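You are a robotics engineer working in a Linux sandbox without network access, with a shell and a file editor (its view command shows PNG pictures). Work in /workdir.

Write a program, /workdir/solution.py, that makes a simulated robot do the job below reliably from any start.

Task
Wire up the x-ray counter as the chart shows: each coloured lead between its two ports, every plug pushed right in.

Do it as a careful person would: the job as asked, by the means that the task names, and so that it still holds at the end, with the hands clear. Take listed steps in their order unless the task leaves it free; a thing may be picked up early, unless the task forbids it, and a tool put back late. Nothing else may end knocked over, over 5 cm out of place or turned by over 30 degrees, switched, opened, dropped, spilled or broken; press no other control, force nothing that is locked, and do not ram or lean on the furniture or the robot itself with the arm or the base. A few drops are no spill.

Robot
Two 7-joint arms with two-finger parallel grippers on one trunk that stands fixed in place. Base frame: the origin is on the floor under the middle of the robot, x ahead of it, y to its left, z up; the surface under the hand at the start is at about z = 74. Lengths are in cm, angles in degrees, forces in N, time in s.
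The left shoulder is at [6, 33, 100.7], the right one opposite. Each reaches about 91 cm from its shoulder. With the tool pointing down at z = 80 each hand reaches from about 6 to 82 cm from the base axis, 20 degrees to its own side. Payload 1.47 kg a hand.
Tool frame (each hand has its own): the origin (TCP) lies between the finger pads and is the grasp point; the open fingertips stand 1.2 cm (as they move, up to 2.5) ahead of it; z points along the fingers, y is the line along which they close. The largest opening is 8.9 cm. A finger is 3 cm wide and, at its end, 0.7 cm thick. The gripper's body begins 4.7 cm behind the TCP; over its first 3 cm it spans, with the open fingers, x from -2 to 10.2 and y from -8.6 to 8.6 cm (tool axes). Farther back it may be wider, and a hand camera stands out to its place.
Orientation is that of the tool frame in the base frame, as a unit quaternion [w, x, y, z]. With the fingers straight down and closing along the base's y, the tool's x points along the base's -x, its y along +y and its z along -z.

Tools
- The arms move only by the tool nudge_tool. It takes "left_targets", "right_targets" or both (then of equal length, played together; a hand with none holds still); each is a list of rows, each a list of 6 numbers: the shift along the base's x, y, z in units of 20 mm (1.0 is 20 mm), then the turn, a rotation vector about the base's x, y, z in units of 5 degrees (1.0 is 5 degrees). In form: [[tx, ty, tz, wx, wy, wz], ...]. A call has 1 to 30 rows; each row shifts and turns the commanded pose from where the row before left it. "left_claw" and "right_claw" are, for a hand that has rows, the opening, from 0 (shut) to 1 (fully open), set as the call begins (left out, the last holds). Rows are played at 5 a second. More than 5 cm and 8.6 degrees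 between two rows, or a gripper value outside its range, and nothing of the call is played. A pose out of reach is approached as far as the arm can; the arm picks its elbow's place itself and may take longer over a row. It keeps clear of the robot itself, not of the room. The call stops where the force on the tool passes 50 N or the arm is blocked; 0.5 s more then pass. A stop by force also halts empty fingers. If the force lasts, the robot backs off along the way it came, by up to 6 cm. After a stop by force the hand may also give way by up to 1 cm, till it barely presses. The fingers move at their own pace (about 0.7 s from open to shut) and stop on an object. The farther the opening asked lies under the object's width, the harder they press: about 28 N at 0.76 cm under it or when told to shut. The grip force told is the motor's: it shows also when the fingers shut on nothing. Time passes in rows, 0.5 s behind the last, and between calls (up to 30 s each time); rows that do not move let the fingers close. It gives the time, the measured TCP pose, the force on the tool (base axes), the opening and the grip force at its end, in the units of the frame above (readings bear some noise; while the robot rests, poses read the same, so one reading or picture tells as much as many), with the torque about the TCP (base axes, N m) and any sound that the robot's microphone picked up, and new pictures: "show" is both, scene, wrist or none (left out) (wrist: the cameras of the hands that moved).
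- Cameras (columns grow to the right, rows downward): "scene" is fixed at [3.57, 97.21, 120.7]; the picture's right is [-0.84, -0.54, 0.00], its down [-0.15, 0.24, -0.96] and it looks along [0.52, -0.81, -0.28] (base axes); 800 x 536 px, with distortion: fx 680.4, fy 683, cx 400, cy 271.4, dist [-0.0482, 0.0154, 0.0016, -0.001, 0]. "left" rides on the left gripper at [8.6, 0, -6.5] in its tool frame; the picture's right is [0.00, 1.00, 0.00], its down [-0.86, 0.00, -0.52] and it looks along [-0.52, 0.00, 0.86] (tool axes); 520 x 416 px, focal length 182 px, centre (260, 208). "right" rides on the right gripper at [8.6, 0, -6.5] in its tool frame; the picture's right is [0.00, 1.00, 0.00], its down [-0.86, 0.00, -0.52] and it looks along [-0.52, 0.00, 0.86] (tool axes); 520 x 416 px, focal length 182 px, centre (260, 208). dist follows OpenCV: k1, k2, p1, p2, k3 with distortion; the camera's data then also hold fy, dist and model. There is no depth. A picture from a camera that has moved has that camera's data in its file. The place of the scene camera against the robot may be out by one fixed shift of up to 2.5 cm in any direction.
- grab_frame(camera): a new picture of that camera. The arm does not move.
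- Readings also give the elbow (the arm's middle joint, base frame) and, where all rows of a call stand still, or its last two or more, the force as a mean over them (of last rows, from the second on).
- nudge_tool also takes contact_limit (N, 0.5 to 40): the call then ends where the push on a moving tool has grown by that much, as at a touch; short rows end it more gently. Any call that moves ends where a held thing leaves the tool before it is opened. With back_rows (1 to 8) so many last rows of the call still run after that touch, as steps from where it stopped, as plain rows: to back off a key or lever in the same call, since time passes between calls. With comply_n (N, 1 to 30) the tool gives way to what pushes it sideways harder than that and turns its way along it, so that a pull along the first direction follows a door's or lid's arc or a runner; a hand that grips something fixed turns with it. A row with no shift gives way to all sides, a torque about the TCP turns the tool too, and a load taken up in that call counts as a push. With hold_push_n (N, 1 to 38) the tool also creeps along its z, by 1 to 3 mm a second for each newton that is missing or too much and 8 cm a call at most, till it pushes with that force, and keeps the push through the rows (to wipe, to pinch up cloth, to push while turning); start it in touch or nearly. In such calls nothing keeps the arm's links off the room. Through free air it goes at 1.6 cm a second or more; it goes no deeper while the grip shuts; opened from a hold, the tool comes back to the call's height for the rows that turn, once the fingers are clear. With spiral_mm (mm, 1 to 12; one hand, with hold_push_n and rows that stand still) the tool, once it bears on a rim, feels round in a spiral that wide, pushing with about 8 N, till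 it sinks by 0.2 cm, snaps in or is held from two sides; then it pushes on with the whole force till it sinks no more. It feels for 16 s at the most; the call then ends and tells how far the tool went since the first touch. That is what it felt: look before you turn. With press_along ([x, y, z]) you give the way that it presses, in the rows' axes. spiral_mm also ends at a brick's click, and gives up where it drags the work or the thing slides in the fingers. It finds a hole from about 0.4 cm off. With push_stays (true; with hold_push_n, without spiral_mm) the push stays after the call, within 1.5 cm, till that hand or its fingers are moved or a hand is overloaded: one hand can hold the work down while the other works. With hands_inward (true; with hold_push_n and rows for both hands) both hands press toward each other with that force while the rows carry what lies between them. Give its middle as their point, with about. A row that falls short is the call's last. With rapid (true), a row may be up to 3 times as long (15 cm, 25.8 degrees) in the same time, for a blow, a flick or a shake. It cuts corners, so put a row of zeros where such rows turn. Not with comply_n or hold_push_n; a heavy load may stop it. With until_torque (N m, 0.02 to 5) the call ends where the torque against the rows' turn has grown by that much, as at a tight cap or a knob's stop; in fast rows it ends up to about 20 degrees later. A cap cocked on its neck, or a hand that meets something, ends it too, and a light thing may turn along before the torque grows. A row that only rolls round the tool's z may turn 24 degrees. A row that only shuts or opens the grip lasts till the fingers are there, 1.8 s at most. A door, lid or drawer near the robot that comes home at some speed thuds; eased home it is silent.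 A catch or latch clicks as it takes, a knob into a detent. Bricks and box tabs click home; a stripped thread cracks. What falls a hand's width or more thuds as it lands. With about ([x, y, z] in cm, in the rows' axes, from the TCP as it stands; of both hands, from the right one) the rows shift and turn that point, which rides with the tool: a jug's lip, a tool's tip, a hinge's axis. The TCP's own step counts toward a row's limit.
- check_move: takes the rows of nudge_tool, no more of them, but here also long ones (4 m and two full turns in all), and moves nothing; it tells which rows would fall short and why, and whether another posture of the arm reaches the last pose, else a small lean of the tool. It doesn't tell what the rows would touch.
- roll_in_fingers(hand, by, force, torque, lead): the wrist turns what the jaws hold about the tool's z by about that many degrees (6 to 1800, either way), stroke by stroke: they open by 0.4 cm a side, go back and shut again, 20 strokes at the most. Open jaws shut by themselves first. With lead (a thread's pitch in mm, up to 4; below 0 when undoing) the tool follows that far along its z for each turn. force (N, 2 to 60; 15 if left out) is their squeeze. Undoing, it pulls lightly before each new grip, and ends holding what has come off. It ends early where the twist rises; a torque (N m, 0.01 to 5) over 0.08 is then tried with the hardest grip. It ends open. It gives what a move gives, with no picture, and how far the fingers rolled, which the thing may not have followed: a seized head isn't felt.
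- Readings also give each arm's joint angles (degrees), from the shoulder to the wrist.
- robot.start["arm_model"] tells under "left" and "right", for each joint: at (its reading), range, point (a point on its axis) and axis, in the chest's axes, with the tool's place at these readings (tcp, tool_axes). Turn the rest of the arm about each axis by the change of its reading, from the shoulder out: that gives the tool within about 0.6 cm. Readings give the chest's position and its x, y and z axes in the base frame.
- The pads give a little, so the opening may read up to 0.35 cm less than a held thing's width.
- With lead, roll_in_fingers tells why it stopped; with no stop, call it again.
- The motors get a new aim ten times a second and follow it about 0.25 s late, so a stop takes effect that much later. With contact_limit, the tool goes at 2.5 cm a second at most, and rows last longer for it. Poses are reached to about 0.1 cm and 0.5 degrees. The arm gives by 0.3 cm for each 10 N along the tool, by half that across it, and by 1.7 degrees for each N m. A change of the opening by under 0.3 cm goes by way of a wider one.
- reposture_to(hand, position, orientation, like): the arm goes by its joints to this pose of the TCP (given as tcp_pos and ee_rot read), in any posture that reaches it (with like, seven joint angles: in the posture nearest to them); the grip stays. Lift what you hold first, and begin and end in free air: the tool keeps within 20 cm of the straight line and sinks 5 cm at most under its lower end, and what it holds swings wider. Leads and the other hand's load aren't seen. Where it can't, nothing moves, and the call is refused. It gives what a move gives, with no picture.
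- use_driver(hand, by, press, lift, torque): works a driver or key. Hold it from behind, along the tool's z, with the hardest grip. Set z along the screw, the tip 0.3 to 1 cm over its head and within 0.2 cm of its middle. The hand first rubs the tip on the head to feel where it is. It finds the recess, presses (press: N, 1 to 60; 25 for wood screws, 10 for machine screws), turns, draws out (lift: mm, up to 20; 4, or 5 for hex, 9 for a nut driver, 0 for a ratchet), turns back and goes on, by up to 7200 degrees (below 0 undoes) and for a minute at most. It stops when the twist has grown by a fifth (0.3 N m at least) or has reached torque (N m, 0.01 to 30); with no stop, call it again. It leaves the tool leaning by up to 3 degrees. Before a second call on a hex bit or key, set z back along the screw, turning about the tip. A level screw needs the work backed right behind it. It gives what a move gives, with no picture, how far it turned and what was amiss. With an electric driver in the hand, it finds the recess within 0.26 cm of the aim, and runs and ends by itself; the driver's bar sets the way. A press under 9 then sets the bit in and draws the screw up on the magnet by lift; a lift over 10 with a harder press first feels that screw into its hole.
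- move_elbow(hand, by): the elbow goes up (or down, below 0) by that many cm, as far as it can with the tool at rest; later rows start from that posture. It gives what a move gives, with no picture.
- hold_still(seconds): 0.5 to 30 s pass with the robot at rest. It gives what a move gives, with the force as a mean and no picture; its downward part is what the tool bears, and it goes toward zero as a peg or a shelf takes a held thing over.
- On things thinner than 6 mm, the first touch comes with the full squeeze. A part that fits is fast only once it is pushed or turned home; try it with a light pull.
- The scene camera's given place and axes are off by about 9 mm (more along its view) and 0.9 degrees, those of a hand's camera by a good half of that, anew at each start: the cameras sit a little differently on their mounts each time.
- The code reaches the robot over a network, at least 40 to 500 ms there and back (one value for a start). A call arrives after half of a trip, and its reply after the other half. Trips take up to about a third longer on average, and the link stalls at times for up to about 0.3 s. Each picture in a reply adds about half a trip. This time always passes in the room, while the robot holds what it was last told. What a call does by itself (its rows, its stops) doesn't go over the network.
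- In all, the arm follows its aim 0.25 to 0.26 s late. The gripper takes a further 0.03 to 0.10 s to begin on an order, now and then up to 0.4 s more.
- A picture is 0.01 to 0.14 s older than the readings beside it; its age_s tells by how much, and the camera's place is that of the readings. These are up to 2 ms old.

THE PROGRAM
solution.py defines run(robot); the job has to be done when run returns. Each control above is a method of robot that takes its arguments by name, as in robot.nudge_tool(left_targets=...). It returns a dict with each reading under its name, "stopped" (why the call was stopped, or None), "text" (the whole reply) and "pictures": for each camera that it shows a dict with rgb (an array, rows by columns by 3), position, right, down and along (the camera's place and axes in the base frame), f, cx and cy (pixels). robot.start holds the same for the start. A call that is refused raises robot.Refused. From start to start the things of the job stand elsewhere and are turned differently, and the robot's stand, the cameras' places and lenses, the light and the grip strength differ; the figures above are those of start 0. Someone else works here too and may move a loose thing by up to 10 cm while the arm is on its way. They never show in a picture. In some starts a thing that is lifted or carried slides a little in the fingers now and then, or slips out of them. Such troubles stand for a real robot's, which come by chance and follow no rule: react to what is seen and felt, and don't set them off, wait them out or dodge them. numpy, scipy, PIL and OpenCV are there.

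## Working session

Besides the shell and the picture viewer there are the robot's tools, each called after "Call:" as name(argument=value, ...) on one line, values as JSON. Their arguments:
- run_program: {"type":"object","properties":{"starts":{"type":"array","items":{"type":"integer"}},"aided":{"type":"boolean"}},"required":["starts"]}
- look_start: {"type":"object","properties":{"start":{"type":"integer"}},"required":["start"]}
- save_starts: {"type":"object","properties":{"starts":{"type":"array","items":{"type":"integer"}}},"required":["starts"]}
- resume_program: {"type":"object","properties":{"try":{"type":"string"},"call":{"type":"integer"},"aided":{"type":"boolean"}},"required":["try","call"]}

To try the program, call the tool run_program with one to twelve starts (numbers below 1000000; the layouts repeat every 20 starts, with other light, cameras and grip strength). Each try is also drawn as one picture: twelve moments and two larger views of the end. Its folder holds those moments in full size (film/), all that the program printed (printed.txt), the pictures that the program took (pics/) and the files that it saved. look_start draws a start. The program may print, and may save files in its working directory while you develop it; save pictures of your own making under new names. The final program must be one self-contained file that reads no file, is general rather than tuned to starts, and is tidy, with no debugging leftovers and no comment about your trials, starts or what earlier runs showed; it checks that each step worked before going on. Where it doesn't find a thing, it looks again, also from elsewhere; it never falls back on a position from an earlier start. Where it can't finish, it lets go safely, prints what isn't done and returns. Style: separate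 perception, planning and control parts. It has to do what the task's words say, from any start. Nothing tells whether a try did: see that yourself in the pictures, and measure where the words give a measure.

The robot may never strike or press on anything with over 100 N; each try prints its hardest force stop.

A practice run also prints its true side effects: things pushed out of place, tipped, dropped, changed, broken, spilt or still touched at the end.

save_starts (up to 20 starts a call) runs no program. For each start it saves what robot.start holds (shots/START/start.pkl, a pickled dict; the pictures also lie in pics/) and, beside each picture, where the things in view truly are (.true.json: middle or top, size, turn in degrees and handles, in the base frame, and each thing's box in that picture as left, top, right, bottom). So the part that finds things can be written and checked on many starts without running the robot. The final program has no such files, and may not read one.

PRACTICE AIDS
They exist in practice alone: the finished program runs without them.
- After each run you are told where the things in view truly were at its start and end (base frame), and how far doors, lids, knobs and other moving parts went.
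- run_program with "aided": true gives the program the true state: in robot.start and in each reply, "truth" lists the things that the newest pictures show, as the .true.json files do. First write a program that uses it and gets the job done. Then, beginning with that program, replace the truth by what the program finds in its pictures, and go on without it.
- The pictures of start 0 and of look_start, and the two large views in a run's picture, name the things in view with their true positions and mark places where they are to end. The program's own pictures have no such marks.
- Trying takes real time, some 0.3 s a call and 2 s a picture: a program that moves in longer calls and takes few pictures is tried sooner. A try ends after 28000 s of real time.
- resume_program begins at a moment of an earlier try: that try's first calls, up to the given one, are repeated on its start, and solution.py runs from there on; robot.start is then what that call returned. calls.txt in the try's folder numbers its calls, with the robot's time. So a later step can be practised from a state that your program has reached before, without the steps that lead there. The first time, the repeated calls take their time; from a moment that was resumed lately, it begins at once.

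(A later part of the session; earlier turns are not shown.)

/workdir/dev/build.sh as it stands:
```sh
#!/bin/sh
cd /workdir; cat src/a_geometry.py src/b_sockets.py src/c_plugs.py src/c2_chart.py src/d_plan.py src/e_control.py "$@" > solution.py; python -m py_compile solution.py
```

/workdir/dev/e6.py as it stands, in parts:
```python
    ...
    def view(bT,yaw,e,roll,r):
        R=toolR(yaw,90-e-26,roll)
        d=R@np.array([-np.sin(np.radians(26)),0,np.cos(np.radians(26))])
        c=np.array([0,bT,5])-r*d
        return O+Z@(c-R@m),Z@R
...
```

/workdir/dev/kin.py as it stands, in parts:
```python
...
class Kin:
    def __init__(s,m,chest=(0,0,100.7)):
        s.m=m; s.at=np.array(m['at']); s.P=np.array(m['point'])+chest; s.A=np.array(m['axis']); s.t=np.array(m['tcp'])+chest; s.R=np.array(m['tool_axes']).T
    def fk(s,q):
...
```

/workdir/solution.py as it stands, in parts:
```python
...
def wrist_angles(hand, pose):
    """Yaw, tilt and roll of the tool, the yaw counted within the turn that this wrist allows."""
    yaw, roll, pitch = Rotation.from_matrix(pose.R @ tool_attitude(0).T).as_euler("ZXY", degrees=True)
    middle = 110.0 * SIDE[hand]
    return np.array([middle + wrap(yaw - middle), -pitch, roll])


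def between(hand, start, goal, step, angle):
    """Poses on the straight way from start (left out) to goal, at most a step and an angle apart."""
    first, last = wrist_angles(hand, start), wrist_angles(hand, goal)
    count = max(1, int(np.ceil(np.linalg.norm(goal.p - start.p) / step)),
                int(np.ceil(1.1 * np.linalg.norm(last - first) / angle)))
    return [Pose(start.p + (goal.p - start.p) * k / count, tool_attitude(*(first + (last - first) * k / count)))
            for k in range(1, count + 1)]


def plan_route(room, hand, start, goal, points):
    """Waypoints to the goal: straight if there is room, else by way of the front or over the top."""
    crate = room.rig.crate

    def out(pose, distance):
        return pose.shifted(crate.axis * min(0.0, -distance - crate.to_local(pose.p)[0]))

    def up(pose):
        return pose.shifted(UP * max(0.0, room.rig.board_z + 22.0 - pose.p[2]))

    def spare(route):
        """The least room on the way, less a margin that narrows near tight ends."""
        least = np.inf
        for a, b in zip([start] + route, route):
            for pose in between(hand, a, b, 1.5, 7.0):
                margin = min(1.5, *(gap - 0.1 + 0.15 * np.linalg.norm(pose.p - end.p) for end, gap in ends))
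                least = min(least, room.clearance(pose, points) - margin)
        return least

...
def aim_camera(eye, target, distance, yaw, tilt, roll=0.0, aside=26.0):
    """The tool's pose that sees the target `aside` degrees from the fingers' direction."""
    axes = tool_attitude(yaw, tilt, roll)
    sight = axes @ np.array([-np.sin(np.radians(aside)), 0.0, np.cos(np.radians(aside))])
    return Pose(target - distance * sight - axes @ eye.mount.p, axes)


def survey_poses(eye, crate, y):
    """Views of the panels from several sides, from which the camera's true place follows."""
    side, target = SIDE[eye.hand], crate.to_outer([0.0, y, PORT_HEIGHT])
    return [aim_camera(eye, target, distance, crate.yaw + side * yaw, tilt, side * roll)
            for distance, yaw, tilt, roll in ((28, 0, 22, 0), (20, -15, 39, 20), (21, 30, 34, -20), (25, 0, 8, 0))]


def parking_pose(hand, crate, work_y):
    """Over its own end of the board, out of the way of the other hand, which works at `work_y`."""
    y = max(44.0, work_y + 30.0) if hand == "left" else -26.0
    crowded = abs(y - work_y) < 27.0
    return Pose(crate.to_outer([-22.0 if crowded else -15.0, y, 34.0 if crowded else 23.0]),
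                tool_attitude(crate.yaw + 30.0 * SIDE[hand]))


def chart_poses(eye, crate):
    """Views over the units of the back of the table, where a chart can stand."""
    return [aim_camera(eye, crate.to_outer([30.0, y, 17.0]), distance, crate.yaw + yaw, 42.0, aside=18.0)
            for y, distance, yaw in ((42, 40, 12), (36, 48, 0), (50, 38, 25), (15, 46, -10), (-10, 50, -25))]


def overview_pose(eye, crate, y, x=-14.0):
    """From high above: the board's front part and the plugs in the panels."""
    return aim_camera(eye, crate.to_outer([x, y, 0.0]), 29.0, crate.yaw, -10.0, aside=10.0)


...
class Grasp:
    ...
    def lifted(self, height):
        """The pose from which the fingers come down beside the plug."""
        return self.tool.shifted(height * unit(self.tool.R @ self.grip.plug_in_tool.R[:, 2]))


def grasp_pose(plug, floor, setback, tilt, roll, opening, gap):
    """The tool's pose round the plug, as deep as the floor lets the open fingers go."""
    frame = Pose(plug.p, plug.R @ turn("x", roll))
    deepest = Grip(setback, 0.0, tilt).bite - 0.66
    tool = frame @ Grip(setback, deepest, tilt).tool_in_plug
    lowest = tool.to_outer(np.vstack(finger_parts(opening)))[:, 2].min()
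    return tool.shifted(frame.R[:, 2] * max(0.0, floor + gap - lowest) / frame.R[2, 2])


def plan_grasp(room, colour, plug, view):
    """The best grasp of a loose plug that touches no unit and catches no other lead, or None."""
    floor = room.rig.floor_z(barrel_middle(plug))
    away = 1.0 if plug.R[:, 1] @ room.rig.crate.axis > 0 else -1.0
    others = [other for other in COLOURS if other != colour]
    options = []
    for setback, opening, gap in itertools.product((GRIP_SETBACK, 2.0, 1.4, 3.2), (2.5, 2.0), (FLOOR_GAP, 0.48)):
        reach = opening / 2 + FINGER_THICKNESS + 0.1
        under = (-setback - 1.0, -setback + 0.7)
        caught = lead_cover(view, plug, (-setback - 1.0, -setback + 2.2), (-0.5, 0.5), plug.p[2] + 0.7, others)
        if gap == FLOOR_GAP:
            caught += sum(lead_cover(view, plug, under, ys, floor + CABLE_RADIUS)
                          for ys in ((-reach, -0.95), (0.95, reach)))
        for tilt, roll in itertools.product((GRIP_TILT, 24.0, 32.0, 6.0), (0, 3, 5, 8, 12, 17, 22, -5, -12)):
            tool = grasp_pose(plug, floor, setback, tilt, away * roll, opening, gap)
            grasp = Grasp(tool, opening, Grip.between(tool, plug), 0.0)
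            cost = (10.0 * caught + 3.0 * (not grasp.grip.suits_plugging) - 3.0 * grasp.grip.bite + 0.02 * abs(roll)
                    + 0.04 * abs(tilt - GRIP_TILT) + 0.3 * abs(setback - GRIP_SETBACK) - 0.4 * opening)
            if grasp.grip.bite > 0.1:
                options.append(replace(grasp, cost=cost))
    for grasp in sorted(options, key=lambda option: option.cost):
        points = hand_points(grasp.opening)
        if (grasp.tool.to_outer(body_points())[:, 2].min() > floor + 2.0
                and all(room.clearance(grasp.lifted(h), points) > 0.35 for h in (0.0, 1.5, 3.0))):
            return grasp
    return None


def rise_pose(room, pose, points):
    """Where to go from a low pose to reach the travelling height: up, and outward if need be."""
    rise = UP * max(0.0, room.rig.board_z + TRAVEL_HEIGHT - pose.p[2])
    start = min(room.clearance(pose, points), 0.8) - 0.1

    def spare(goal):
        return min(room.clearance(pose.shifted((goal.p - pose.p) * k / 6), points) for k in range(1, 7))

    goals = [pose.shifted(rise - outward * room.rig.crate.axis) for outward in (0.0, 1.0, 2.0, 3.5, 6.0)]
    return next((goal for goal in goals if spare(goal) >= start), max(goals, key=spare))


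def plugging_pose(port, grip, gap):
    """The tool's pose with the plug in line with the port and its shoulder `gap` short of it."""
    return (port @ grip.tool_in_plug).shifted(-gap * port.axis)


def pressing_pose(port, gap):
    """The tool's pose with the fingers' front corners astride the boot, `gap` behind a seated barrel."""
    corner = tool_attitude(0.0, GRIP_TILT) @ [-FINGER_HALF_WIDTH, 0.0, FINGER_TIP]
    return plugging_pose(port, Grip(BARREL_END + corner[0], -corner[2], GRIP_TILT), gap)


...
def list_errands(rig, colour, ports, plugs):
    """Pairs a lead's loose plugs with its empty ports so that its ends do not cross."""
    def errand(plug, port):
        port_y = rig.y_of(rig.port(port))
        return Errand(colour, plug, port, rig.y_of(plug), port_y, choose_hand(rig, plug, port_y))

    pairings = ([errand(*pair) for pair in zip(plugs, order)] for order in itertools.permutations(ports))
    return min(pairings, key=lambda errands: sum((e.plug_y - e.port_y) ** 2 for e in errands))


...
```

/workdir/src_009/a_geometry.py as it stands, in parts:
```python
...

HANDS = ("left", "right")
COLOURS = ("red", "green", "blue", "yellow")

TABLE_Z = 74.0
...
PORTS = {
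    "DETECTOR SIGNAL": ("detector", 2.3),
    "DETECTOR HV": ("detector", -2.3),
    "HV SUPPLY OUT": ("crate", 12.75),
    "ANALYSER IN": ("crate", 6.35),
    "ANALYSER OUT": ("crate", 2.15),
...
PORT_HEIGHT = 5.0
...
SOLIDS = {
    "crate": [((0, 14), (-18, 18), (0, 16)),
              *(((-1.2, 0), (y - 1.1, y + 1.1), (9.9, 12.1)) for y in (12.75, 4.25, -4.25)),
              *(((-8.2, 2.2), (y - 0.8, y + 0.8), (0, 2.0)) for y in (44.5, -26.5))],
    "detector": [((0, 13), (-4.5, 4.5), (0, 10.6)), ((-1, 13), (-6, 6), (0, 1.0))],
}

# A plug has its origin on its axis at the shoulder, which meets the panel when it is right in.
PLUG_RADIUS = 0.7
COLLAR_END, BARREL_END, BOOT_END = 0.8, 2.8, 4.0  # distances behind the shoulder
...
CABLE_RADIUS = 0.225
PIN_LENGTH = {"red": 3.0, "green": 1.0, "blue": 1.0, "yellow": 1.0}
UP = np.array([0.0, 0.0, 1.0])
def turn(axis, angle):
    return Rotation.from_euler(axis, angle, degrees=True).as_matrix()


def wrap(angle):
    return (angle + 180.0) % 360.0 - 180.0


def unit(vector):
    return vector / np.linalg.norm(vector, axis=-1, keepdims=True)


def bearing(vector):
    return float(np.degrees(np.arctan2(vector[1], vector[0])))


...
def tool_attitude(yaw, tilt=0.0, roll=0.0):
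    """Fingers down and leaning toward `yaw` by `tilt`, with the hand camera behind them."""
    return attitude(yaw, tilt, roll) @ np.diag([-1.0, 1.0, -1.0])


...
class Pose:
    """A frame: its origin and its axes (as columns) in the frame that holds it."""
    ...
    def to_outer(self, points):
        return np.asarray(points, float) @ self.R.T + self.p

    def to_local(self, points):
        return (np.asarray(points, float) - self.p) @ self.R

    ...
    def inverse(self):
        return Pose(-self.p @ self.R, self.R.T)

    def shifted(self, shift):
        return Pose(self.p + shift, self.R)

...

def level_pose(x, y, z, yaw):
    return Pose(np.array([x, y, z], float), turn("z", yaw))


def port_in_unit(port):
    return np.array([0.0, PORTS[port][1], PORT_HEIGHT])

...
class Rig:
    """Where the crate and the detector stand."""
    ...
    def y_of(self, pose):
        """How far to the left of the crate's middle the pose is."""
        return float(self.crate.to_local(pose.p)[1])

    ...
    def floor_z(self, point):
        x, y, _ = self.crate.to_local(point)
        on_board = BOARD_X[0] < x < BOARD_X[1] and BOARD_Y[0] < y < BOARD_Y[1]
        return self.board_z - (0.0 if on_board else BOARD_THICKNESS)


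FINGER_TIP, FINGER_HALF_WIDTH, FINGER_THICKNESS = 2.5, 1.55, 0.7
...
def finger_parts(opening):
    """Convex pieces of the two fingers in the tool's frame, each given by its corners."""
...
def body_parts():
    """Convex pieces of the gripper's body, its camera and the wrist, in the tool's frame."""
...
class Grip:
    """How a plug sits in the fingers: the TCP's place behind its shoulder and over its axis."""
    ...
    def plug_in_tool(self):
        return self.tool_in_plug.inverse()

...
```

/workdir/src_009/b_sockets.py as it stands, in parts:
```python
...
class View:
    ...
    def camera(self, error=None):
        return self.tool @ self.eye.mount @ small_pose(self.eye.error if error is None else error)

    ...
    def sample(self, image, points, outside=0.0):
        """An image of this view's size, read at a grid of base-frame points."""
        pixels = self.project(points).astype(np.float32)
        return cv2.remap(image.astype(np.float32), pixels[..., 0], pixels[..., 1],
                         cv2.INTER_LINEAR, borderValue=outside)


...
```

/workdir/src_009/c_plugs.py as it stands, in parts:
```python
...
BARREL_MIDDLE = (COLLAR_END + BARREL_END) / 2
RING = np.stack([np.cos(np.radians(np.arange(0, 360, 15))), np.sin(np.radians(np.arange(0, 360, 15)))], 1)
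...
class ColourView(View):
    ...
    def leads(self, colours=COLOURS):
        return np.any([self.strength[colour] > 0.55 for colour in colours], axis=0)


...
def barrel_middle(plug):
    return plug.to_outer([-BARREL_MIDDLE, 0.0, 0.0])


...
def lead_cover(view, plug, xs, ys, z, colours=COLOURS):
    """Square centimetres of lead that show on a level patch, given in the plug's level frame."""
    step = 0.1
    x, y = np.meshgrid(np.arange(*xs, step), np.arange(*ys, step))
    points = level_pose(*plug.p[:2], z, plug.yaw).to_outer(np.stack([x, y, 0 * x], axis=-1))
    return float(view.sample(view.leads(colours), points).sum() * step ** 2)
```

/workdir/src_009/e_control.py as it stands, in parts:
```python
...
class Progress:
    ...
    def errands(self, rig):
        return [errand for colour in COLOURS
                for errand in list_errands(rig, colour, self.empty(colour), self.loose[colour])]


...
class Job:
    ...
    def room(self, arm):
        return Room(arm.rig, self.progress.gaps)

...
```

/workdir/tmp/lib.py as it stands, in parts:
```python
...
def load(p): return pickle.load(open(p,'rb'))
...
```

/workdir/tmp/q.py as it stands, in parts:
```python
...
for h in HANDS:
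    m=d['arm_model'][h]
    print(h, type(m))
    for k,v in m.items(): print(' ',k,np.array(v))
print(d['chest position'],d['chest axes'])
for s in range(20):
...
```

View /workdir/tmp/a.png

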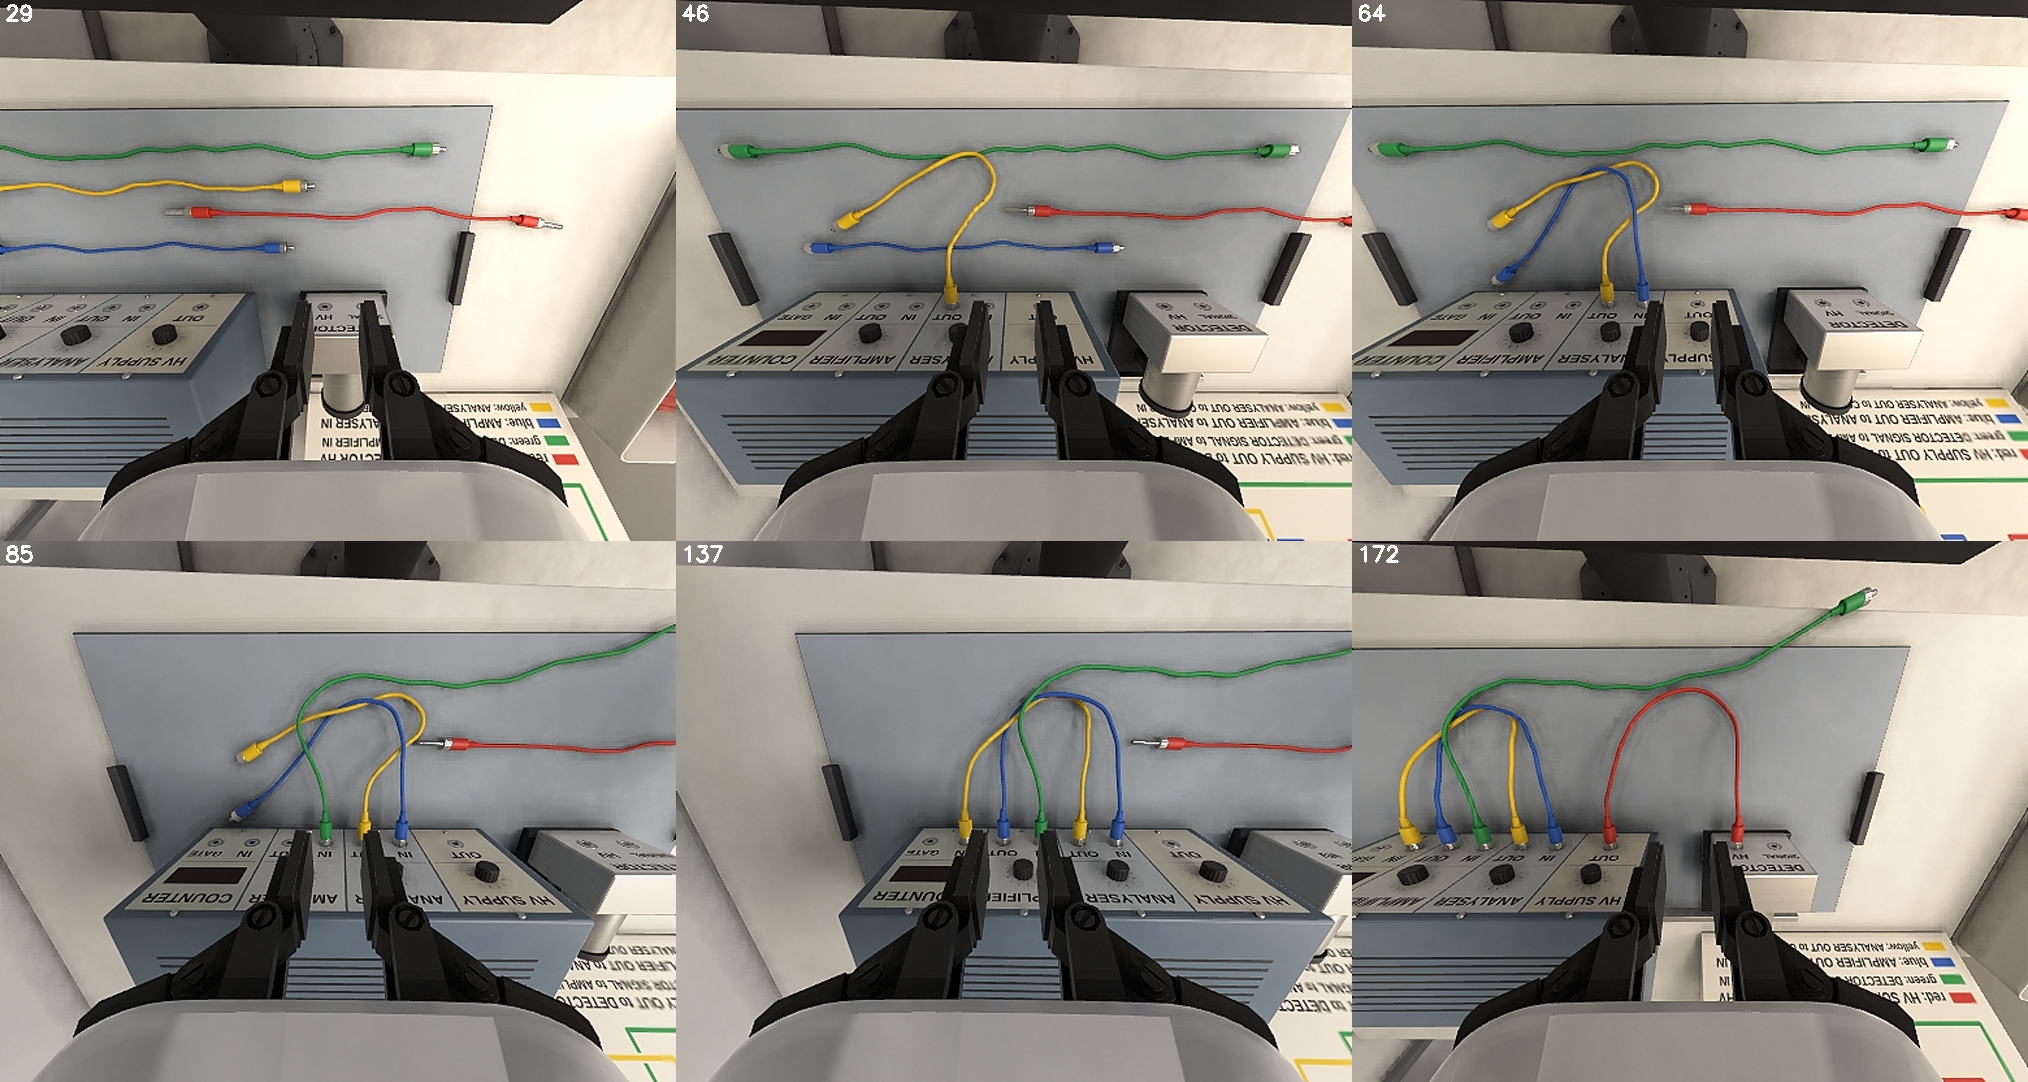

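```bash
cd /workdir && cat > tmp/edit1.py <<'E'
import re
p='src/a_geometry.py'; s=open(p).read()
s=s.replace('''HANDS = ("left", "right")
''','''HANDS = ("left", "right")
SIDE = {"left": 1.0, "right": -1.0}
''')
s=s.replace('''    "detector": [((0, 13), (-4.5, 4.5), (0, 10.6)), ((-1, 13), (-6, 6), (0, 1.0))],
}
''','''    "detector": [((0, 13), (-4.5, 4.5), (0, 10.6)), ((-1, 13), (-6, 6), (0, 1.0))],
}
NEAR_WALL = ((-60, 40), (-70, -43), (0, 80))  # in the crate's frame
TRUNK = ((-20, 12), (-24, 24), (0, 135))  # in the base frame
''')
s=s.replace('''def wrap(angle):
    return (angle + 180.0) % 360.0 - 180.0
''','''def wrap(angle):
    return (angle + 180.0) % 360.0 - 180.0


def within(value, bounds):
    return min(bounds) < value < max(bounds)
''')
s=s.replace('''def level_pose(x, y, z, yaw):
    return Pose(np.array([x, y, z], float), turn("z", yaw))
''','''def level_pose(x, y, z, yaw):
    return Pose(np.array([x, y, z], float), turn("z", yaw))


BASE = level_pose(0, 0, 0, 0)
''')
open(p,'w').write(s)

p='src/c_plugs.py'; s=open(p).read()
s+='''

def find_cable(view, rig, colour):
    """Level poses, about a centimetre apart, along the parts of a lead that show as a plain cable."""
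    x, y = np.meshgrid(np.arange(-26.0, -2.0, 0.12), np.arange(-36.0, 62.0, 0.12))
    grid = rig.crate.to_outer(np.stack([x, y, np.full_like(x, CABLE_RADIUS)], axis=-1))
    near_camera = np.linalg.norm((grid - view.camera().p)[..., :2], axis=-1) < 24.0
    points = grid[near_camera & (view.sample(view.leads([colour]) & (view.hand == 0), grid) > 0.5)]
    spots = []
    for point in points[np.unique(np.round(points), axis=0, return_index=True)[1]]:
        near = points[np.linalg.norm(points - point, axis=1) < 1.5]
        middle = near.mean(axis=0)
        spreads, ways = np.linalg.eigh((near - middle)[:, :2].T @ (near - middle)[:, :2] / len(near))
        if spreads[1] > 0.7 ** 2 and spreads[0] < 0.24 ** 2:
            spots.append(level_pose(*middle[:2], rig.floor_z(middle) + CABLE_RADIUS, bearing(ways[:, 1])))
    return spots
'''
open(p,'w').write(s)
E
python tmp/edit1.py
cat > src/d_plan.py <<'E'


# ----------------------------------------------------------------------------------------------
# Planning: the arm's posture
# ----------------------------------------------------------------------------------------------

WRIST_LENGTH = 24.7  # from the TCP back to where the wrist bends
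ELBOW_RANGE = {"left": (15.0, 52.0), "right": (15.0, 35.0)}  # out from the middle; the wall is on the right
UPPER_ARM_TWIST = 110.0


def wrist_angles(hand, pose):
    """Yaw, tilt and roll of the tool, the yaw counted within the turn that this wrist allows."""
    yaw, roll, pitch = Rotation.from_matrix(pose.R @ tool_attitude(0).T).as_euler("ZXY", degrees=True)
    middle = 110.0 * SIDE[hand]
    return np.array([middle + wrap(yaw - middle), -pitch, roll])


def between(hand, start, goal, step, angle):
    """Poses on the straight way from start (left out) to goal, at most a step and an angle apart."""
    first, last = wrist_angles(hand, start), wrist_angles(hand, goal)
    count = max(1, int(np.ceil(np.linalg.norm(goal.p - start.p) / step)),
                int(np.ceil(1.1 * np.linalg.norm(last - first) / angle)))
    return [Pose(start.p + (goal.p - start.p) * k / count, tool_attitude(*(first + (last - first) * k / count)))
            for k in range(1, count + 1)]


def path_through(hand, start, waypoints, step, angle):
    return [pose for a, b in zip([start, *waypoints], waypoints) for pose in between(hand, a, b, step, angle)]


class Linkage:
    """An arm's chain of joints, from which its posture along a move is foreseen."""

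    def __init__(self, reply, hand):
        model = reply["arm_model"][hand]
        chest = Pose(np.array(reply["chest position"], float), np.array(reply["chest axes"], float).T)
        self.hand = hand
        self.zero, self.limits = np.array(model["at"], float), np.array(model["range"], float)
        self.points, self.axes = chest.to_outer(model["point"]), unit(np.array(model["axis"]) @ chest.R.T)
        self.tool = chest @ Pose(np.array(model["tcp"], float), np.array(model["tool_axes"], float).T)

    def reaches(self, pose, spare=0.0):
        """Whether the pose leaves the elbow neither folded nor stretched, and the wrist within its turn."""
        span = pose.to_outer([0.0, 0.0, -WRIST_LENGTH]) - self.points[0]
        turned = SIDE[self.hand] * (wrist_angles(self.hand, pose)[0] - bearing(span))
        return within(np.linalg.norm(span), (20.0 + spare, 61.0 - spare)) and within(turned, (-8.0, 340.0))

    def chain(self, angles):
        """The tool's pose, the joints' places, and how the tool moves with each joint."""
        turns = Rotation.from_rotvec(self.axes * (angles - self.zero)[:, None], degrees=True).as_matrix()
        frame, points, axes = BASE, [], []
        for point, axis, R in zip(self.points, self.axes, turns):
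            points.append(frame.to_outer(point))
            axes.append(frame.R @ axis)
            frame = frame @ Pose(point - R @ point, R)
        tool, points = frame @ self.tool, np.array(points)
        return tool, points, np.vstack([np.cross(axes, tool.p - points).T, np.transpose(axes)])

    def solve(self, angles, pose):
        """The posture that reaches a nearby pose with the least motion of the joints, as the robot does."""
        for _ in range(2):
            tool, _, jacobian = self.chain(angles)
            miss = np.r_[pose.p - tool.p, Rotation.from_matrix(pose.R @ tool.R.T).as_rotvec()]
            angles = angles + np.degrees(np.linalg.pinv(jacobian) @ miss)
        return angles

    def strain(self, angles):
        """Above 0 where a joint is near its stop, the upper arm is wound up or the elbow sticks out."""
        elbow = SIDE[self.hand] * self.chain(angles)[1][3, 1]
        inner, outer = ELBOW_RANGE[self.hand]
        past_stop = np.maximum(self.limits[:, 0] - angles, angles - self.limits[:, 1]).max()
        return max(inner - elbow, elbow - outer, (past_stop + 4.0) / 2, (abs(angles[2]) - UPPER_ARM_TWIST) / 10)

    def worst_strain(self, angles, path):
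        return max(map(self.strain, list(itertools.accumulate(path, self.solve, initial=angles))[1:]))

    def swings(self, angles, sign):
        """The postures, 8 degrees apart, that follow when the elbow swings one way with the tool at rest."""
        tool, _, jacobian = self.chain(angles)
        way, allowed = sign * np.linalg.svd(jacobian)[2][-1], max(self.strain(angles), 0.0) + 0.5
        for _ in range(30):
            idle = np.linalg.svd(self.chain(angles)[2])[2][-1]
            way = idle * np.sign(idle @ way)
            angles = self.solve(angles + 8.0 * way, tool)
            if self.strain(angles) > allowed:
                break
            yield angles


def plan_swing(linkage, angles, path):
    """The postures through which to swing the elbow before the path, and the strain that is left."""
    best = (linkage.worst_strain(angles, path), [])
    if best[0] > 0.0:
        for sign in (1.0, -1.0):
            postures = list(linkage.swings(angles, sign))
            for count, posture in enumerate(postures, 1):
                strain = max(linkage.worst_strain(posture, path), -2.5) + 0.03 * count
                if strain < best[0] - 0.1:
                    best = (strain, postures[:count][::-4][::-1])
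    return best[1], best[0]


# ----------------------------------------------------------------------------------------------
# Planning: room for the hand
# ----------------------------------------------------------------------------------------------

TRAVEL_HEIGHT = 10.5  # of the TCP over the board: the fingers then pass over every lead
NARROW = 2.5  # the opening with which an empty hand travels


def surface_points(part, spacing):
    points = []
    for a, b, c in part[ConvexHull(part).simplices]:
        n = int(np.ceil(max(np.linalg.norm(b - a), np.linalg.norm(c - a), np.linalg.norm(c - b)) / spacing))
        points += [a + (b - a) * i / n + (c - a) * j / n for i in range(n + 1) for j in range(n + 1 - i)]
    cells = np.unique(np.round(np.array(points) / spacing), axis=0, return_index=True)[1]
    return np.vstack([part, np.array(points)[cells]])


@functools.lru_cache(maxsize=None)
def body_points():
    return np.vstack([surface_points(part, 1.1) for part in body_parts()])


@functools.lru_cache(maxsize=None)
def hand_points(opening):
    return np.vstack([body_points(), *(surface_points(part, 0.7) for part in finger_parts(opening))])


def plug_points(colour, grip):
    ring = np.c_[np.zeros(len(RING)), PLUG_RADIUS * RING][::3]
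    points = np.vstack([ring, ring - [BARREL_END, 0, 0], [[PIN_LENGTH[colour], 0, 0]]])
    return grip.plug_in_tool.to_outer(points)


class Room:
    """Where a hand can be: within its arm's reach, and clear of the units, seated plugs, wall and trunk."""

    def __init__(self, rig, seated_ports, linkage):
        self.rig, self.linkage, self.hand = rig, linkage, linkage.hand
        boxes = {name: list(solids) for name, solids in SOLIDS.items()}
        boxes["crate"].append(NEAR_WALL)
        for port in seated_ports:
            name, y = PORTS[port]
            boxes[name].append(((-5.5, 0), (y - 0.7, y + 0.7), (PORT_HEIGHT - 0.7, PORT_HEIGHT + 0.7)))
        self.solids = [(rig.units[name], np.array(boxes[name])) for name in boxes] + [(BASE, np.array([TRUNK]))]

    def clearance(self, tool, points):
        least = np.inf
        for frame, boxes in self.solids:
            local = (frame.inverse() @ tool).to_outer(points)[:, None]
            gaps = np.maximum(boxes[..., 0] - local, local - boxes[..., 1])
            distance = np.linalg.norm(np.maximum(gaps, 0), axis=-1) + np.minimum(gaps.max(axis=-1), 0)
            least = min(least, distance.min())
        return float(least)

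    def admits(self, tool, opening, margin, spare_reach=0.0):
        return self.linkage.reaches(tool, spare_reach) and self.clearance(tool, hand_points(opening)) > margin


def plan_route(room, start, goal, points):
    """Waypoints to the goal: straight if there is room, else by way of the front or over the top."""
    crate = room.rig.crate

    def out(pose, distance):
        return pose.shifted(crate.axis * min(0.0, -distance - crate.to_local(pose.p)[0]))

    def up(pose):
        return pose.shifted(UP * max(0.0, room.rig.board_z + 22.0 - pose.p[2]))

    def spare(route):
        """The least room on the way, less a margin that narrows near tight ends."""
        return min(room.clearance(pose, points)
                   - min(1.5, *(gap - 0.1 + 0.15 * np.linalg.norm(pose.p - end.p) for end, gap in ends))
                   for pose in path_through(room.hand, start, route, 1.5, 7.0))

    ends = [(pose, room.clearance(pose, points)) for pose in (start, goal)]
    routes = [[goal], [out(goal, 10), goal], [out(start, 11), out(goal, 11), goal],
              [out(start, 14), out(goal, 14), goal], [up(start), up(goal), goal],
              [out(start, 12), up(out(start, 12)), up(out(goal, 12)), out(goal, 12), goal]]
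    spares = []
    for route in routes:
        spares.append(spare(route))
        if spares[-1] >= 0:
            return route
    return routes[int(np.argmax(spares))]


def rise_pose(room, pose, points):
    """Where to go from a low pose to reach the travelling height: up, and outward if need be."""
    rise = UP * max(0.0, room.rig.board_z + TRAVEL_HEIGHT - pose.p[2])
    start = min(room.clearance(pose, points), 0.8) - 0.1

    def spare(goal):
        return min(room.clearance(pose.shifted((goal.p - pose.p) * k / 6), points) for k in range(1, 7))

    goals = [pose.shifted(rise - outward * room.rig.crate.axis) for outward in (0.0, 1.0, 2.0, 3.5, 6.0)]
    return next((goal for goal in goals if spare(goal) >= start), max(goals, key=spare))


# ----------------------------------------------------------------------------------------------
# Planning: where to look from
# ----------------------------------------------------------------------------------------------

def aim_camera(eye, target, distance, yaw, tilt, roll=0.0, aside=26.0):
    """The tool's pose that sees the target `aside` degrees from the fingers' direction."""
    axes = tool_attitude(yaw, tilt, roll)
    sight = axes @ np.array([-np.sin(np.radians(aside)), 0.0, np.cos(np.radians(aside))])
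    return Pose(target - distance * sight - axes @ eye.mount.p, axes)


def easy_yaw(hand, crate, y):
    """Facing the panels, but turned outward toward the board's ends, where the wrist needs that."""
    outward = SIDE[hand] * crate.to_outer([-12.0, y, 0.0])[1]
    return crate.yaw + SIDE[hand] * max(0.0, 1.8 * (outward - 24.0))


def survey_poses(eye, crate, y):
    """Views of the panels from several sides, from which the camera's true place follows."""
    side, target = SIDE[eye.hand], crate.to_outer([0.0, y, PORT_HEIGHT])
    return [aim_camera(eye, target, distance, crate.yaw + side * yaw, tilt, side * roll)
            for distance, yaw, tilt, roll in ((28, 0, 22, 0), (20, -15, 39, 20), (21, 30, 34, -20), (25, 0, 8, 0))]


def parking_pose(hand, crate, work_y):
    """Over its own end of the board, out of the way of the other hand, which works at `work_y`."""
    y = max(44.0, work_y + 30.0) if hand == "left" else -25.0
    crowded = abs(y - work_y) < 27.0
    return Pose(crate.to_outer([-12.0, y, 36.0 if crowded else 23.0]),
                tool_attitude(easy_yaw(hand, crate, y) + 20.0 * SIDE[hand]))


def chart_poses(eye, crate):
    """Views over the units of the back of the table, where a chart can stand."""
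    return [aim_camera(eye, crate.to_outer([30.0, y, 17.0]), distance, crate.yaw + yaw, 42.0, aside=18.0)
            for y, distance, yaw in ((42, 40, 12), (36, 48, 0), (50, 38, 25), (15, 46, -10), (-10, 50, -25))]


def overview_pose(eye, crate, y, x):
    """From high above: the board's front part and the plugs in the panels."""
    return aim_camera(eye, crate.to_outer([x, y, 0.0]), 29.0, easy_yaw(eye.hand, crate, y), -10.0, aside=10.0)


def plug_view_pose(room, eye, plug, other_view=None):
    """A pose that looks down on the plug, from above or from well beside another view; or None."""
    frame = level_pose(*barrel_middle(plug), plug.yaw)

    def cost(offset):
        along, across, height = offset
        apart = abs(abs(across - frame.to_local(other_view.camera().p)[1]) - 9.0) if other_view else 0.0
        return 0.6 * height + 0.4 * abs(along) + 0.5 * abs(across) + 1.5 * apart

    offsets = itertools.product((0, -3, -6, -9, 5), np.arange(-15.0, 15.1, 1.5), (17, 22, 28))
    poses = (aim_camera(eye, frame.to_outer([along, across, 0.0]), height, plug.yaw, 0.0, aside=0.0)
             for along, across, height in sorted(offsets, key=cost))
    return next((pose for pose in poses if room.admits(pose, NARROW, 1.0, 2.0)), None)


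# ----------------------------------------------------------------------------------------------
# Planning: grasps
# ----------------------------------------------------------------------------------------------

GRIP_TILT, GRIP_SETBACK = 16.0, 2.6
FLOOR_GAP = 0.07
SLIM = 2.0  # the least opening that passes round a plug


@dataclass(frozen=True)
class Grasp:
    tool: Pose
    opening: float
    grip: Grip
    cost: float

    def lifted(self, height):
        """The pose from which the fingers come down beside the plug."""
        return self.tool.shifted(height * unit(self.tool.R @ self.grip.plug_in_tool.R[:, 2]))


@dataclass(frozen=True)
class Load:
    """A plug in the fingers, with the pose in which it lay and a view of that place from above."""
    colour: str
    grip: Grip
    origin: Pose
    view: ColourView


def other_colours(colour):
    return [other for other in COLOURS if other != colour]


def grasp_pose(plug, floor, setback, tilt, roll, opening, gap):
    """The tool's pose round the plug, as deep as the floor lets the open fingers go."""
    frame = Pose(plug.p, plug.R @ turn("x", roll))
    deepest = Grip(setback, 0.0, tilt).bite - 0.66
    tool = frame @ Grip(setback, deepest, tilt).tool_in_plug
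    lowest = tool.to_outer(np.vstack(finger_parts(opening)))[:, 2].min()
    return tool.shifted(frame.R[:, 2] * max(0.0, floor + gap - lowest) / frame.R[2, 2])


def plan_grasp(room, colour, plug, view):
    """The best grasp of a loose plug that touches no unit and catches no other lead, or None."""
    floor = max(room.rig.floor_z(plug.to_outer([-back, 0.0, 0.0])) for back in (BARREL_MIDDLE, BOOT_END))
    away = 1.0 if plug.R[:, 1] @ room.rig.crate.axis > 0 else -1.0
    options = []
    for setback, opening, gap in itertools.product((GRIP_SETBACK, 2.0, 1.4, 3.2), (NARROW, SLIM), (FLOOR_GAP, 0.48)):
        reach = opening / 2 + FINGER_THICKNESS + 0.1
        under = (-setback - 1.0, -setback + 0.7)
        caught = lead_cover(view, plug, (-setback - 1.0, -setback + 2.2), (-0.5, 0.5), plug.p[2] + 0.7,
                            other_colours(colour))
        if gap == FLOOR_GAP:
            caught += sum(lead_cover(view, plug, under, ys, floor + CABLE_RADIUS)
                          for ys in ((-reach, -0.95), (0.95, reach)))
        for tilt, roll in itertools.product((GRIP_TILT, 24.0, 32.0, 6.0), (0, 3, 5, 8, 12, 17, 22, -5, -12, -20)):
            tool = grasp_pose(plug, floor, setback, tilt, away * roll, opening, gap)
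            grasp = Grasp(tool, opening, Grip.between(tool, plug), 0.0)
            cost = (10.0 * caught + 3.0 * (not grasp.grip.suits_plugging) - 3.0 * grasp.grip.bite + 0.02 * abs(roll)
                    + 0.04 * abs(tilt - GRIP_TILT) + 0.3 * abs(setback - GRIP_SETBACK) - 0.4 * opening)
            if grasp.grip.bite > 0.1:
                options.append(replace(grasp, cost=cost))
    for grasp in sorted(options, key=lambda option: option.cost):
        if (grasp.tool.to_outer(body_points())[:, 2].min() > floor + 2.0
                and all(room.admits(grasp.lifted(h), grasp.opening, 0.35) for h in (0.0, 1.5, 3.0))):
            return grasp
    return None


def plugging_pose(port, grip, gap):
    """The tool's pose with the plug in line with the port and its shoulder `gap` short of it."""
    return (port @ grip.tool_in_plug).shifted(-gap * port.axis)


def pressing_pose(port, gap):
    """The tool's pose with the fingers' front corners astride the boot, `gap` behind a seated barrel."""
    corner = tool_attitude(0.0, GRIP_TILT) @ [-FINGER_HALF_WIDTH, 0.0, FINGER_TIP]
    return plugging_pose(port, Grip(BARREL_END + corner[0], -corner[2], GRIP_TILT), gap)


def plan_resting_place(room, load, y):
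    """Where to lay a held plug down near `y`: much as it lay, clear of other leads and easy to grasp."""
    rig = room.rig
    origin = rig.crate.inverse() @ load.origin
    heading = wrist_angles(room.hand, Pose(load.origin.p, tool_attitude(load.origin.yaw)))[0] - rig.crate.yaw
    yaw = SIDE[room.hand] * np.clip(SIDE[room.hand] * heading, 0.0, 110.0)

    def place(x, shift):
        plug = rig.crate @ level_pose(x, y + shift, 0.0, yaw)
        return plug.shifted(UP * (rig.floor_z(barrel_middle(plug)) + PLUG_RADIUS - plug.p[2]))

    def cost(spot):
        cover = lead_cover(load.view, place(*spot), (-BOOT_END, PIN_LENGTH[load.colour]), (-1.7, 1.7),
                           rig.board_z + CABLE_RADIUS, other_colours(load.colour))
        return cover + 0.3 * abs(spot[0] - origin.p[0]) + 0.3 * abs(spot[1])

    spots = sorted(itertools.product(np.arange(-17.0, -6.9, 0.5), np.arange(-6.0, 6.1, 1.5)), key=cost)
    regrasp = Grip(GRIP_SETBACK, 2.2, GRIP_TILT)
    return next((plug for plug in itertools.starmap(place, spots)
                 if all(room.admits(plug @ grip.tool_in_plug, SLIM, 0.8, 2.0) for grip in (load.grip, regrasp))),
                place(-12.0, 0.0))


def likely_end(rig, spots, anchors):
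    """Where a lead whose plug does not show may end: over the table's edge, or far from its other end."""
    places = np.array([spot.p for spot in spots])
    depths = rig.crate.to_local(places)[:, 0]
    if depths.min() < -23.0:
        return places[depths.argmin()] - 5.0 * rig.crate.axis
    anchor = np.mean(anchors or places, axis=0)
    end = places[np.linalg.norm(places - anchor, axis=1).argmax()]
    return end + 5.0 * unit(end - anchor)


def plan_haul(room, view, colour, spots, end):
    """The tool's poses for pinching a cable near its loose end, and for laying that end in the open."""
    crate = room.rig.crate

    def cost(spot):
        crowded = lead_cover(view, spot, (-1.7, 1.7), (-1.9, 1.9), spot.p[2], other_colours(colour))
        return np.linalg.norm(spot.p - end) + 10.0 * crowded

    for spot in sorted(spots, key=cost):
        heading = wrap(spot.yaw + 180.0 * (spot.axis @ (end - spot.p) < 0) - crate.yaw)
        side = np.sign(heading) if within(abs(heading), (30.0, 150.0)) else SIDE[room.hand]
        x, y, _ = crate.to_local(spot.p)
        place = crate.to_outer([-11.0, np.clip(y + 0.8 * side * max(0.0, -11.0 - x), -20.0, 48.0), FINGER_TIP + 0.6])
        for yaw, turned in itertools.product((spot.yaw, spot.yaw + 180.0), (wrap(90.0 * side - heading), 0.0)):
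            pinch = Pose(spot.p + UP * (FINGER_TIP - CABLE_RADIUS + FLOOR_GAP), tool_attitude(yaw))
            release = Pose(place, tool_attitude(yaw + turned))
            swing = wrist_angles(room.hand, release)[0] - wrist_angles(room.hand, pinch)[0]
            if abs(swing - turned) < 1.0 and all(room.admits(pose.shifted(height * UP), SLIM, 0.4)
                                                 for pose in (pinch, release) for height in (0.0, 5.0)):
                return pinch, release
    return None


# ----------------------------------------------------------------------------------------------
# Planning: the order of the work
# ----------------------------------------------------------------------------------------------

# Along the crate's y: where each hand can pick a plug up, and where it can push one in.
PICKING_RANGE = {"left": (-24.0, 57.0), "right": (-33.0, 34.0)}
PLUGGING_RANGE = {"left": (-9.0, 45.0), "right": (-30.0, 22.0)}
SNAG_COST, DRAG_COST = 10.0, 3.0


def other_hand(hand):
    return HANDS[1 - HANDS.index(hand)]


def nearer_hand(y):
    return "left" if y > 5.0 else "right"


@dataclass(frozen=True, eq=False)
class Errand:
    """A loose plug and the port it belongs in, with their places in the crate's frame."""
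    colour: str
    plug: Pose
    port: str
    plug_x: float
    plug_y: float
    port_y: float
    hand: str


def choose_hand(rig, plug, port_y, side):
    """If it can, the hand on the `side` of this end of the lead: that one turns the cable into a plain loop."""
    yaw = wrap(plug.yaw - rig.crate.yaw)
    return min(HANDS, key=lambda hand: (not within(rig.y_of(plug), np.add(PICKING_RANGE[hand], (-5.0, 5.0))),
                                        within(SIDE[hand] * yaw, (-90.0, -25.0)),
                                        not within(port_y, PLUGGING_RANGE[hand]), hand != side))


def list_errands(rig, colour, ports, empty, plugs):
    """Pairs a lead's loose plugs with its empty ports so that its ends do not cross."""
    def errand(plug, port):
        port_y = rig.y_of(rig.port(port))
        hand = choose_hand(rig, plug, port_y, HANDS[ports.index(port)])
        return Errand(colour, plug, port, *rig.crate.to_local(plug.p)[:2], port_y, hand)

    pairings = ([errand(*pair) for pair in zip(plugs, order)] for order in itertools.permutations(empty))
    return min(pairings, key=lambda errands: sum((e.plug_y - e.port_y) ** 2 for e in errands))


def snag(hanging_y, from_y, to_y):
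    """1 if a plug carried between these places crosses a hanging cable; less if it only starts near it."""
    if (hanging_y - to_y) * (from_y - to_y) < 0:
        return 0.0
    return float(np.clip(1.0 - (abs(hanging_y - to_y) - abs(from_y - to_y)) / 4.5, 0.0, 1.0))


def harm(first, later):
    """The cost of doing one errand before another.

    A cable that hangs from its port is in the way of the plugs that have to cross it. And the cables
    are stiff: an end carried toward the other, still loose end pushes that one about.
    """
    if first.colour != later.colour:
        return SNAG_COST * snag(first.port_y, later.plug_y, later.port_y)
    pushed = (first.port_y - first.plug_y) * np.sign(later.plug_y - first.plug_y)
    return max(0.0, pushed - np.clip(-first.plug_x - 3.5, 0.0, 9.0))


def harms_by_first(errands):
    """For each errand, the least harm of doing all of them with that one first."""
    harms = [[harm(first, later) for later in errands] for first in errands]

    @functools.lru_cache(maxsize=None)
    def by_first(left):
        return [sum(harms[i][j] for j in left - {i}) + min(by_first(left - {i}), default=0.0) for i in sorted(left)]

    return by_first(frozenset(range(len(errands))))


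def plan_drag(errands, hanging_ys):
    """A plug and the shift along y by which to draw its whole lead to a better place, or None."""
    best = (min(harms_by_first(errands)), None)
    for pulled, trailing in itertools.permutations(errands, 2):
        for shift in np.sign(pulled.plug_y - trailing.plug_y) * np.arange(4.0, 25.0):
            if pulled.colour == trailing.colour and within(pulled.plug_y + shift, PICKING_RANGE[pulled.hand]):
                after = [replace(e, plug_y=e.plug_y + shift * (e.colour == pulled.colour)) for e in errands]
                snags = sum(snag(y, pulled.plug_y, pulled.plug_y + shift) for y in hanging_ys)
                cost = min(harms_by_first(after)) + SNAG_COST * snags + DRAG_COST + 0.05 * abs(shift)
                if cost < best[0]:
                    best = (cost, (pulled, shift))
    return best[1]


def next_errand(errands, attempts, hand):
    """The one that does least harm, unless it keeps failing; among equals, the hand at work goes on."""
    costs = [harm + 0.3 * (errand.hand != hand) + 100.0 * (attempts[errand.port] // 5)
             for errand, harm in zip(errands, harms_by_first(errands))]
    return errands[int(np.argmin(costs))]
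E
cat > tmp/t_order.py <<'E'
exec(open('/workdir/tmp/lib.py').read())
crate=level_pose(50,0,74.8,0); rig=Rig({'crate':crate,'detector':crate@level_pose(0,30,0,0)})
W={"red": ["DETECTOR HV", "HV SUPPLY OUT"], "green": ["DETECTOR SIGNAL", "AMPLIFIER IN"], "blue": ["ANALYSER IN", "AMPLIFIER OUT"], "yellow": ["ANALYSER OUT", "COUNTER IN"]}
loose={}; gaps={}
for c,x,a,b in (('blue',-6.1,-16.7,22.7),('red',-9.8,-5.8,37.8),('yellow',-13.5,-13.7,25.8),('green',-17.2,-22.2,40.3)):
    loose[c]=[crate@level_pose(x,a,.7,-90),crate@level_pose(x,b,.7,90)]
hand='left'
while True:
    E=[e for c in COLOURS for e in list_errands(rig,c,W[c],[p for p in W[c] if p not in gaps],loose[c])]
    if not E: break
    t=time.time(); d=plan_drag(E,[rig.y_of(rig.port(p)) for p in gaps]); t=time.time()-t
    if d:
        print('drag',d[0].colour,d[0].hand,d[1],min(harms_by_first(E)),t); loose[d[0].colour]=[p.shifted([0,d[1],0]) for p in loose[d[0].colour]]; continue
    e=next_errand(E,Counter(),hand); hand=e.hand; print(e.colour,e.port,e.hand,np.array(harms_by_first(E))); loose[e.colour]=[p for p in loose[e.colour] if p is not e.plug]; gaps[e.port]=0
E
python tmp/t_order.py
```

```text
drag red left 17.0 37.32777777777778 0.707984447479248
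drag green left 11.0 17.75 0.5986039638519287
drag blue left 8.0 7.799999999999997 0.60866379737854
green AMPLIFIER IN right [20.05 36.63  0.05 26.44 10.05 31.8  15.72 14.7 ]
blue AMPLIFIER OUT right [20.   36.58 16.44  0.   31.75  5.67 14.65]
yellow COUNTER IN right [20.   36.58 16.44 10.    0.   14.65]
yellow ANALYSER OUT left [20.   36.58 16.44 10.    0.  ]
blue ANALYSER IN left [10.   30.8  16.44  0.  ]
red HV SUPPLY OUT right [ 0.  20.8 10. ]
red DETECTOR HV left [ 0. 10.]
green DETECTOR SIGNAL left [0.]
```

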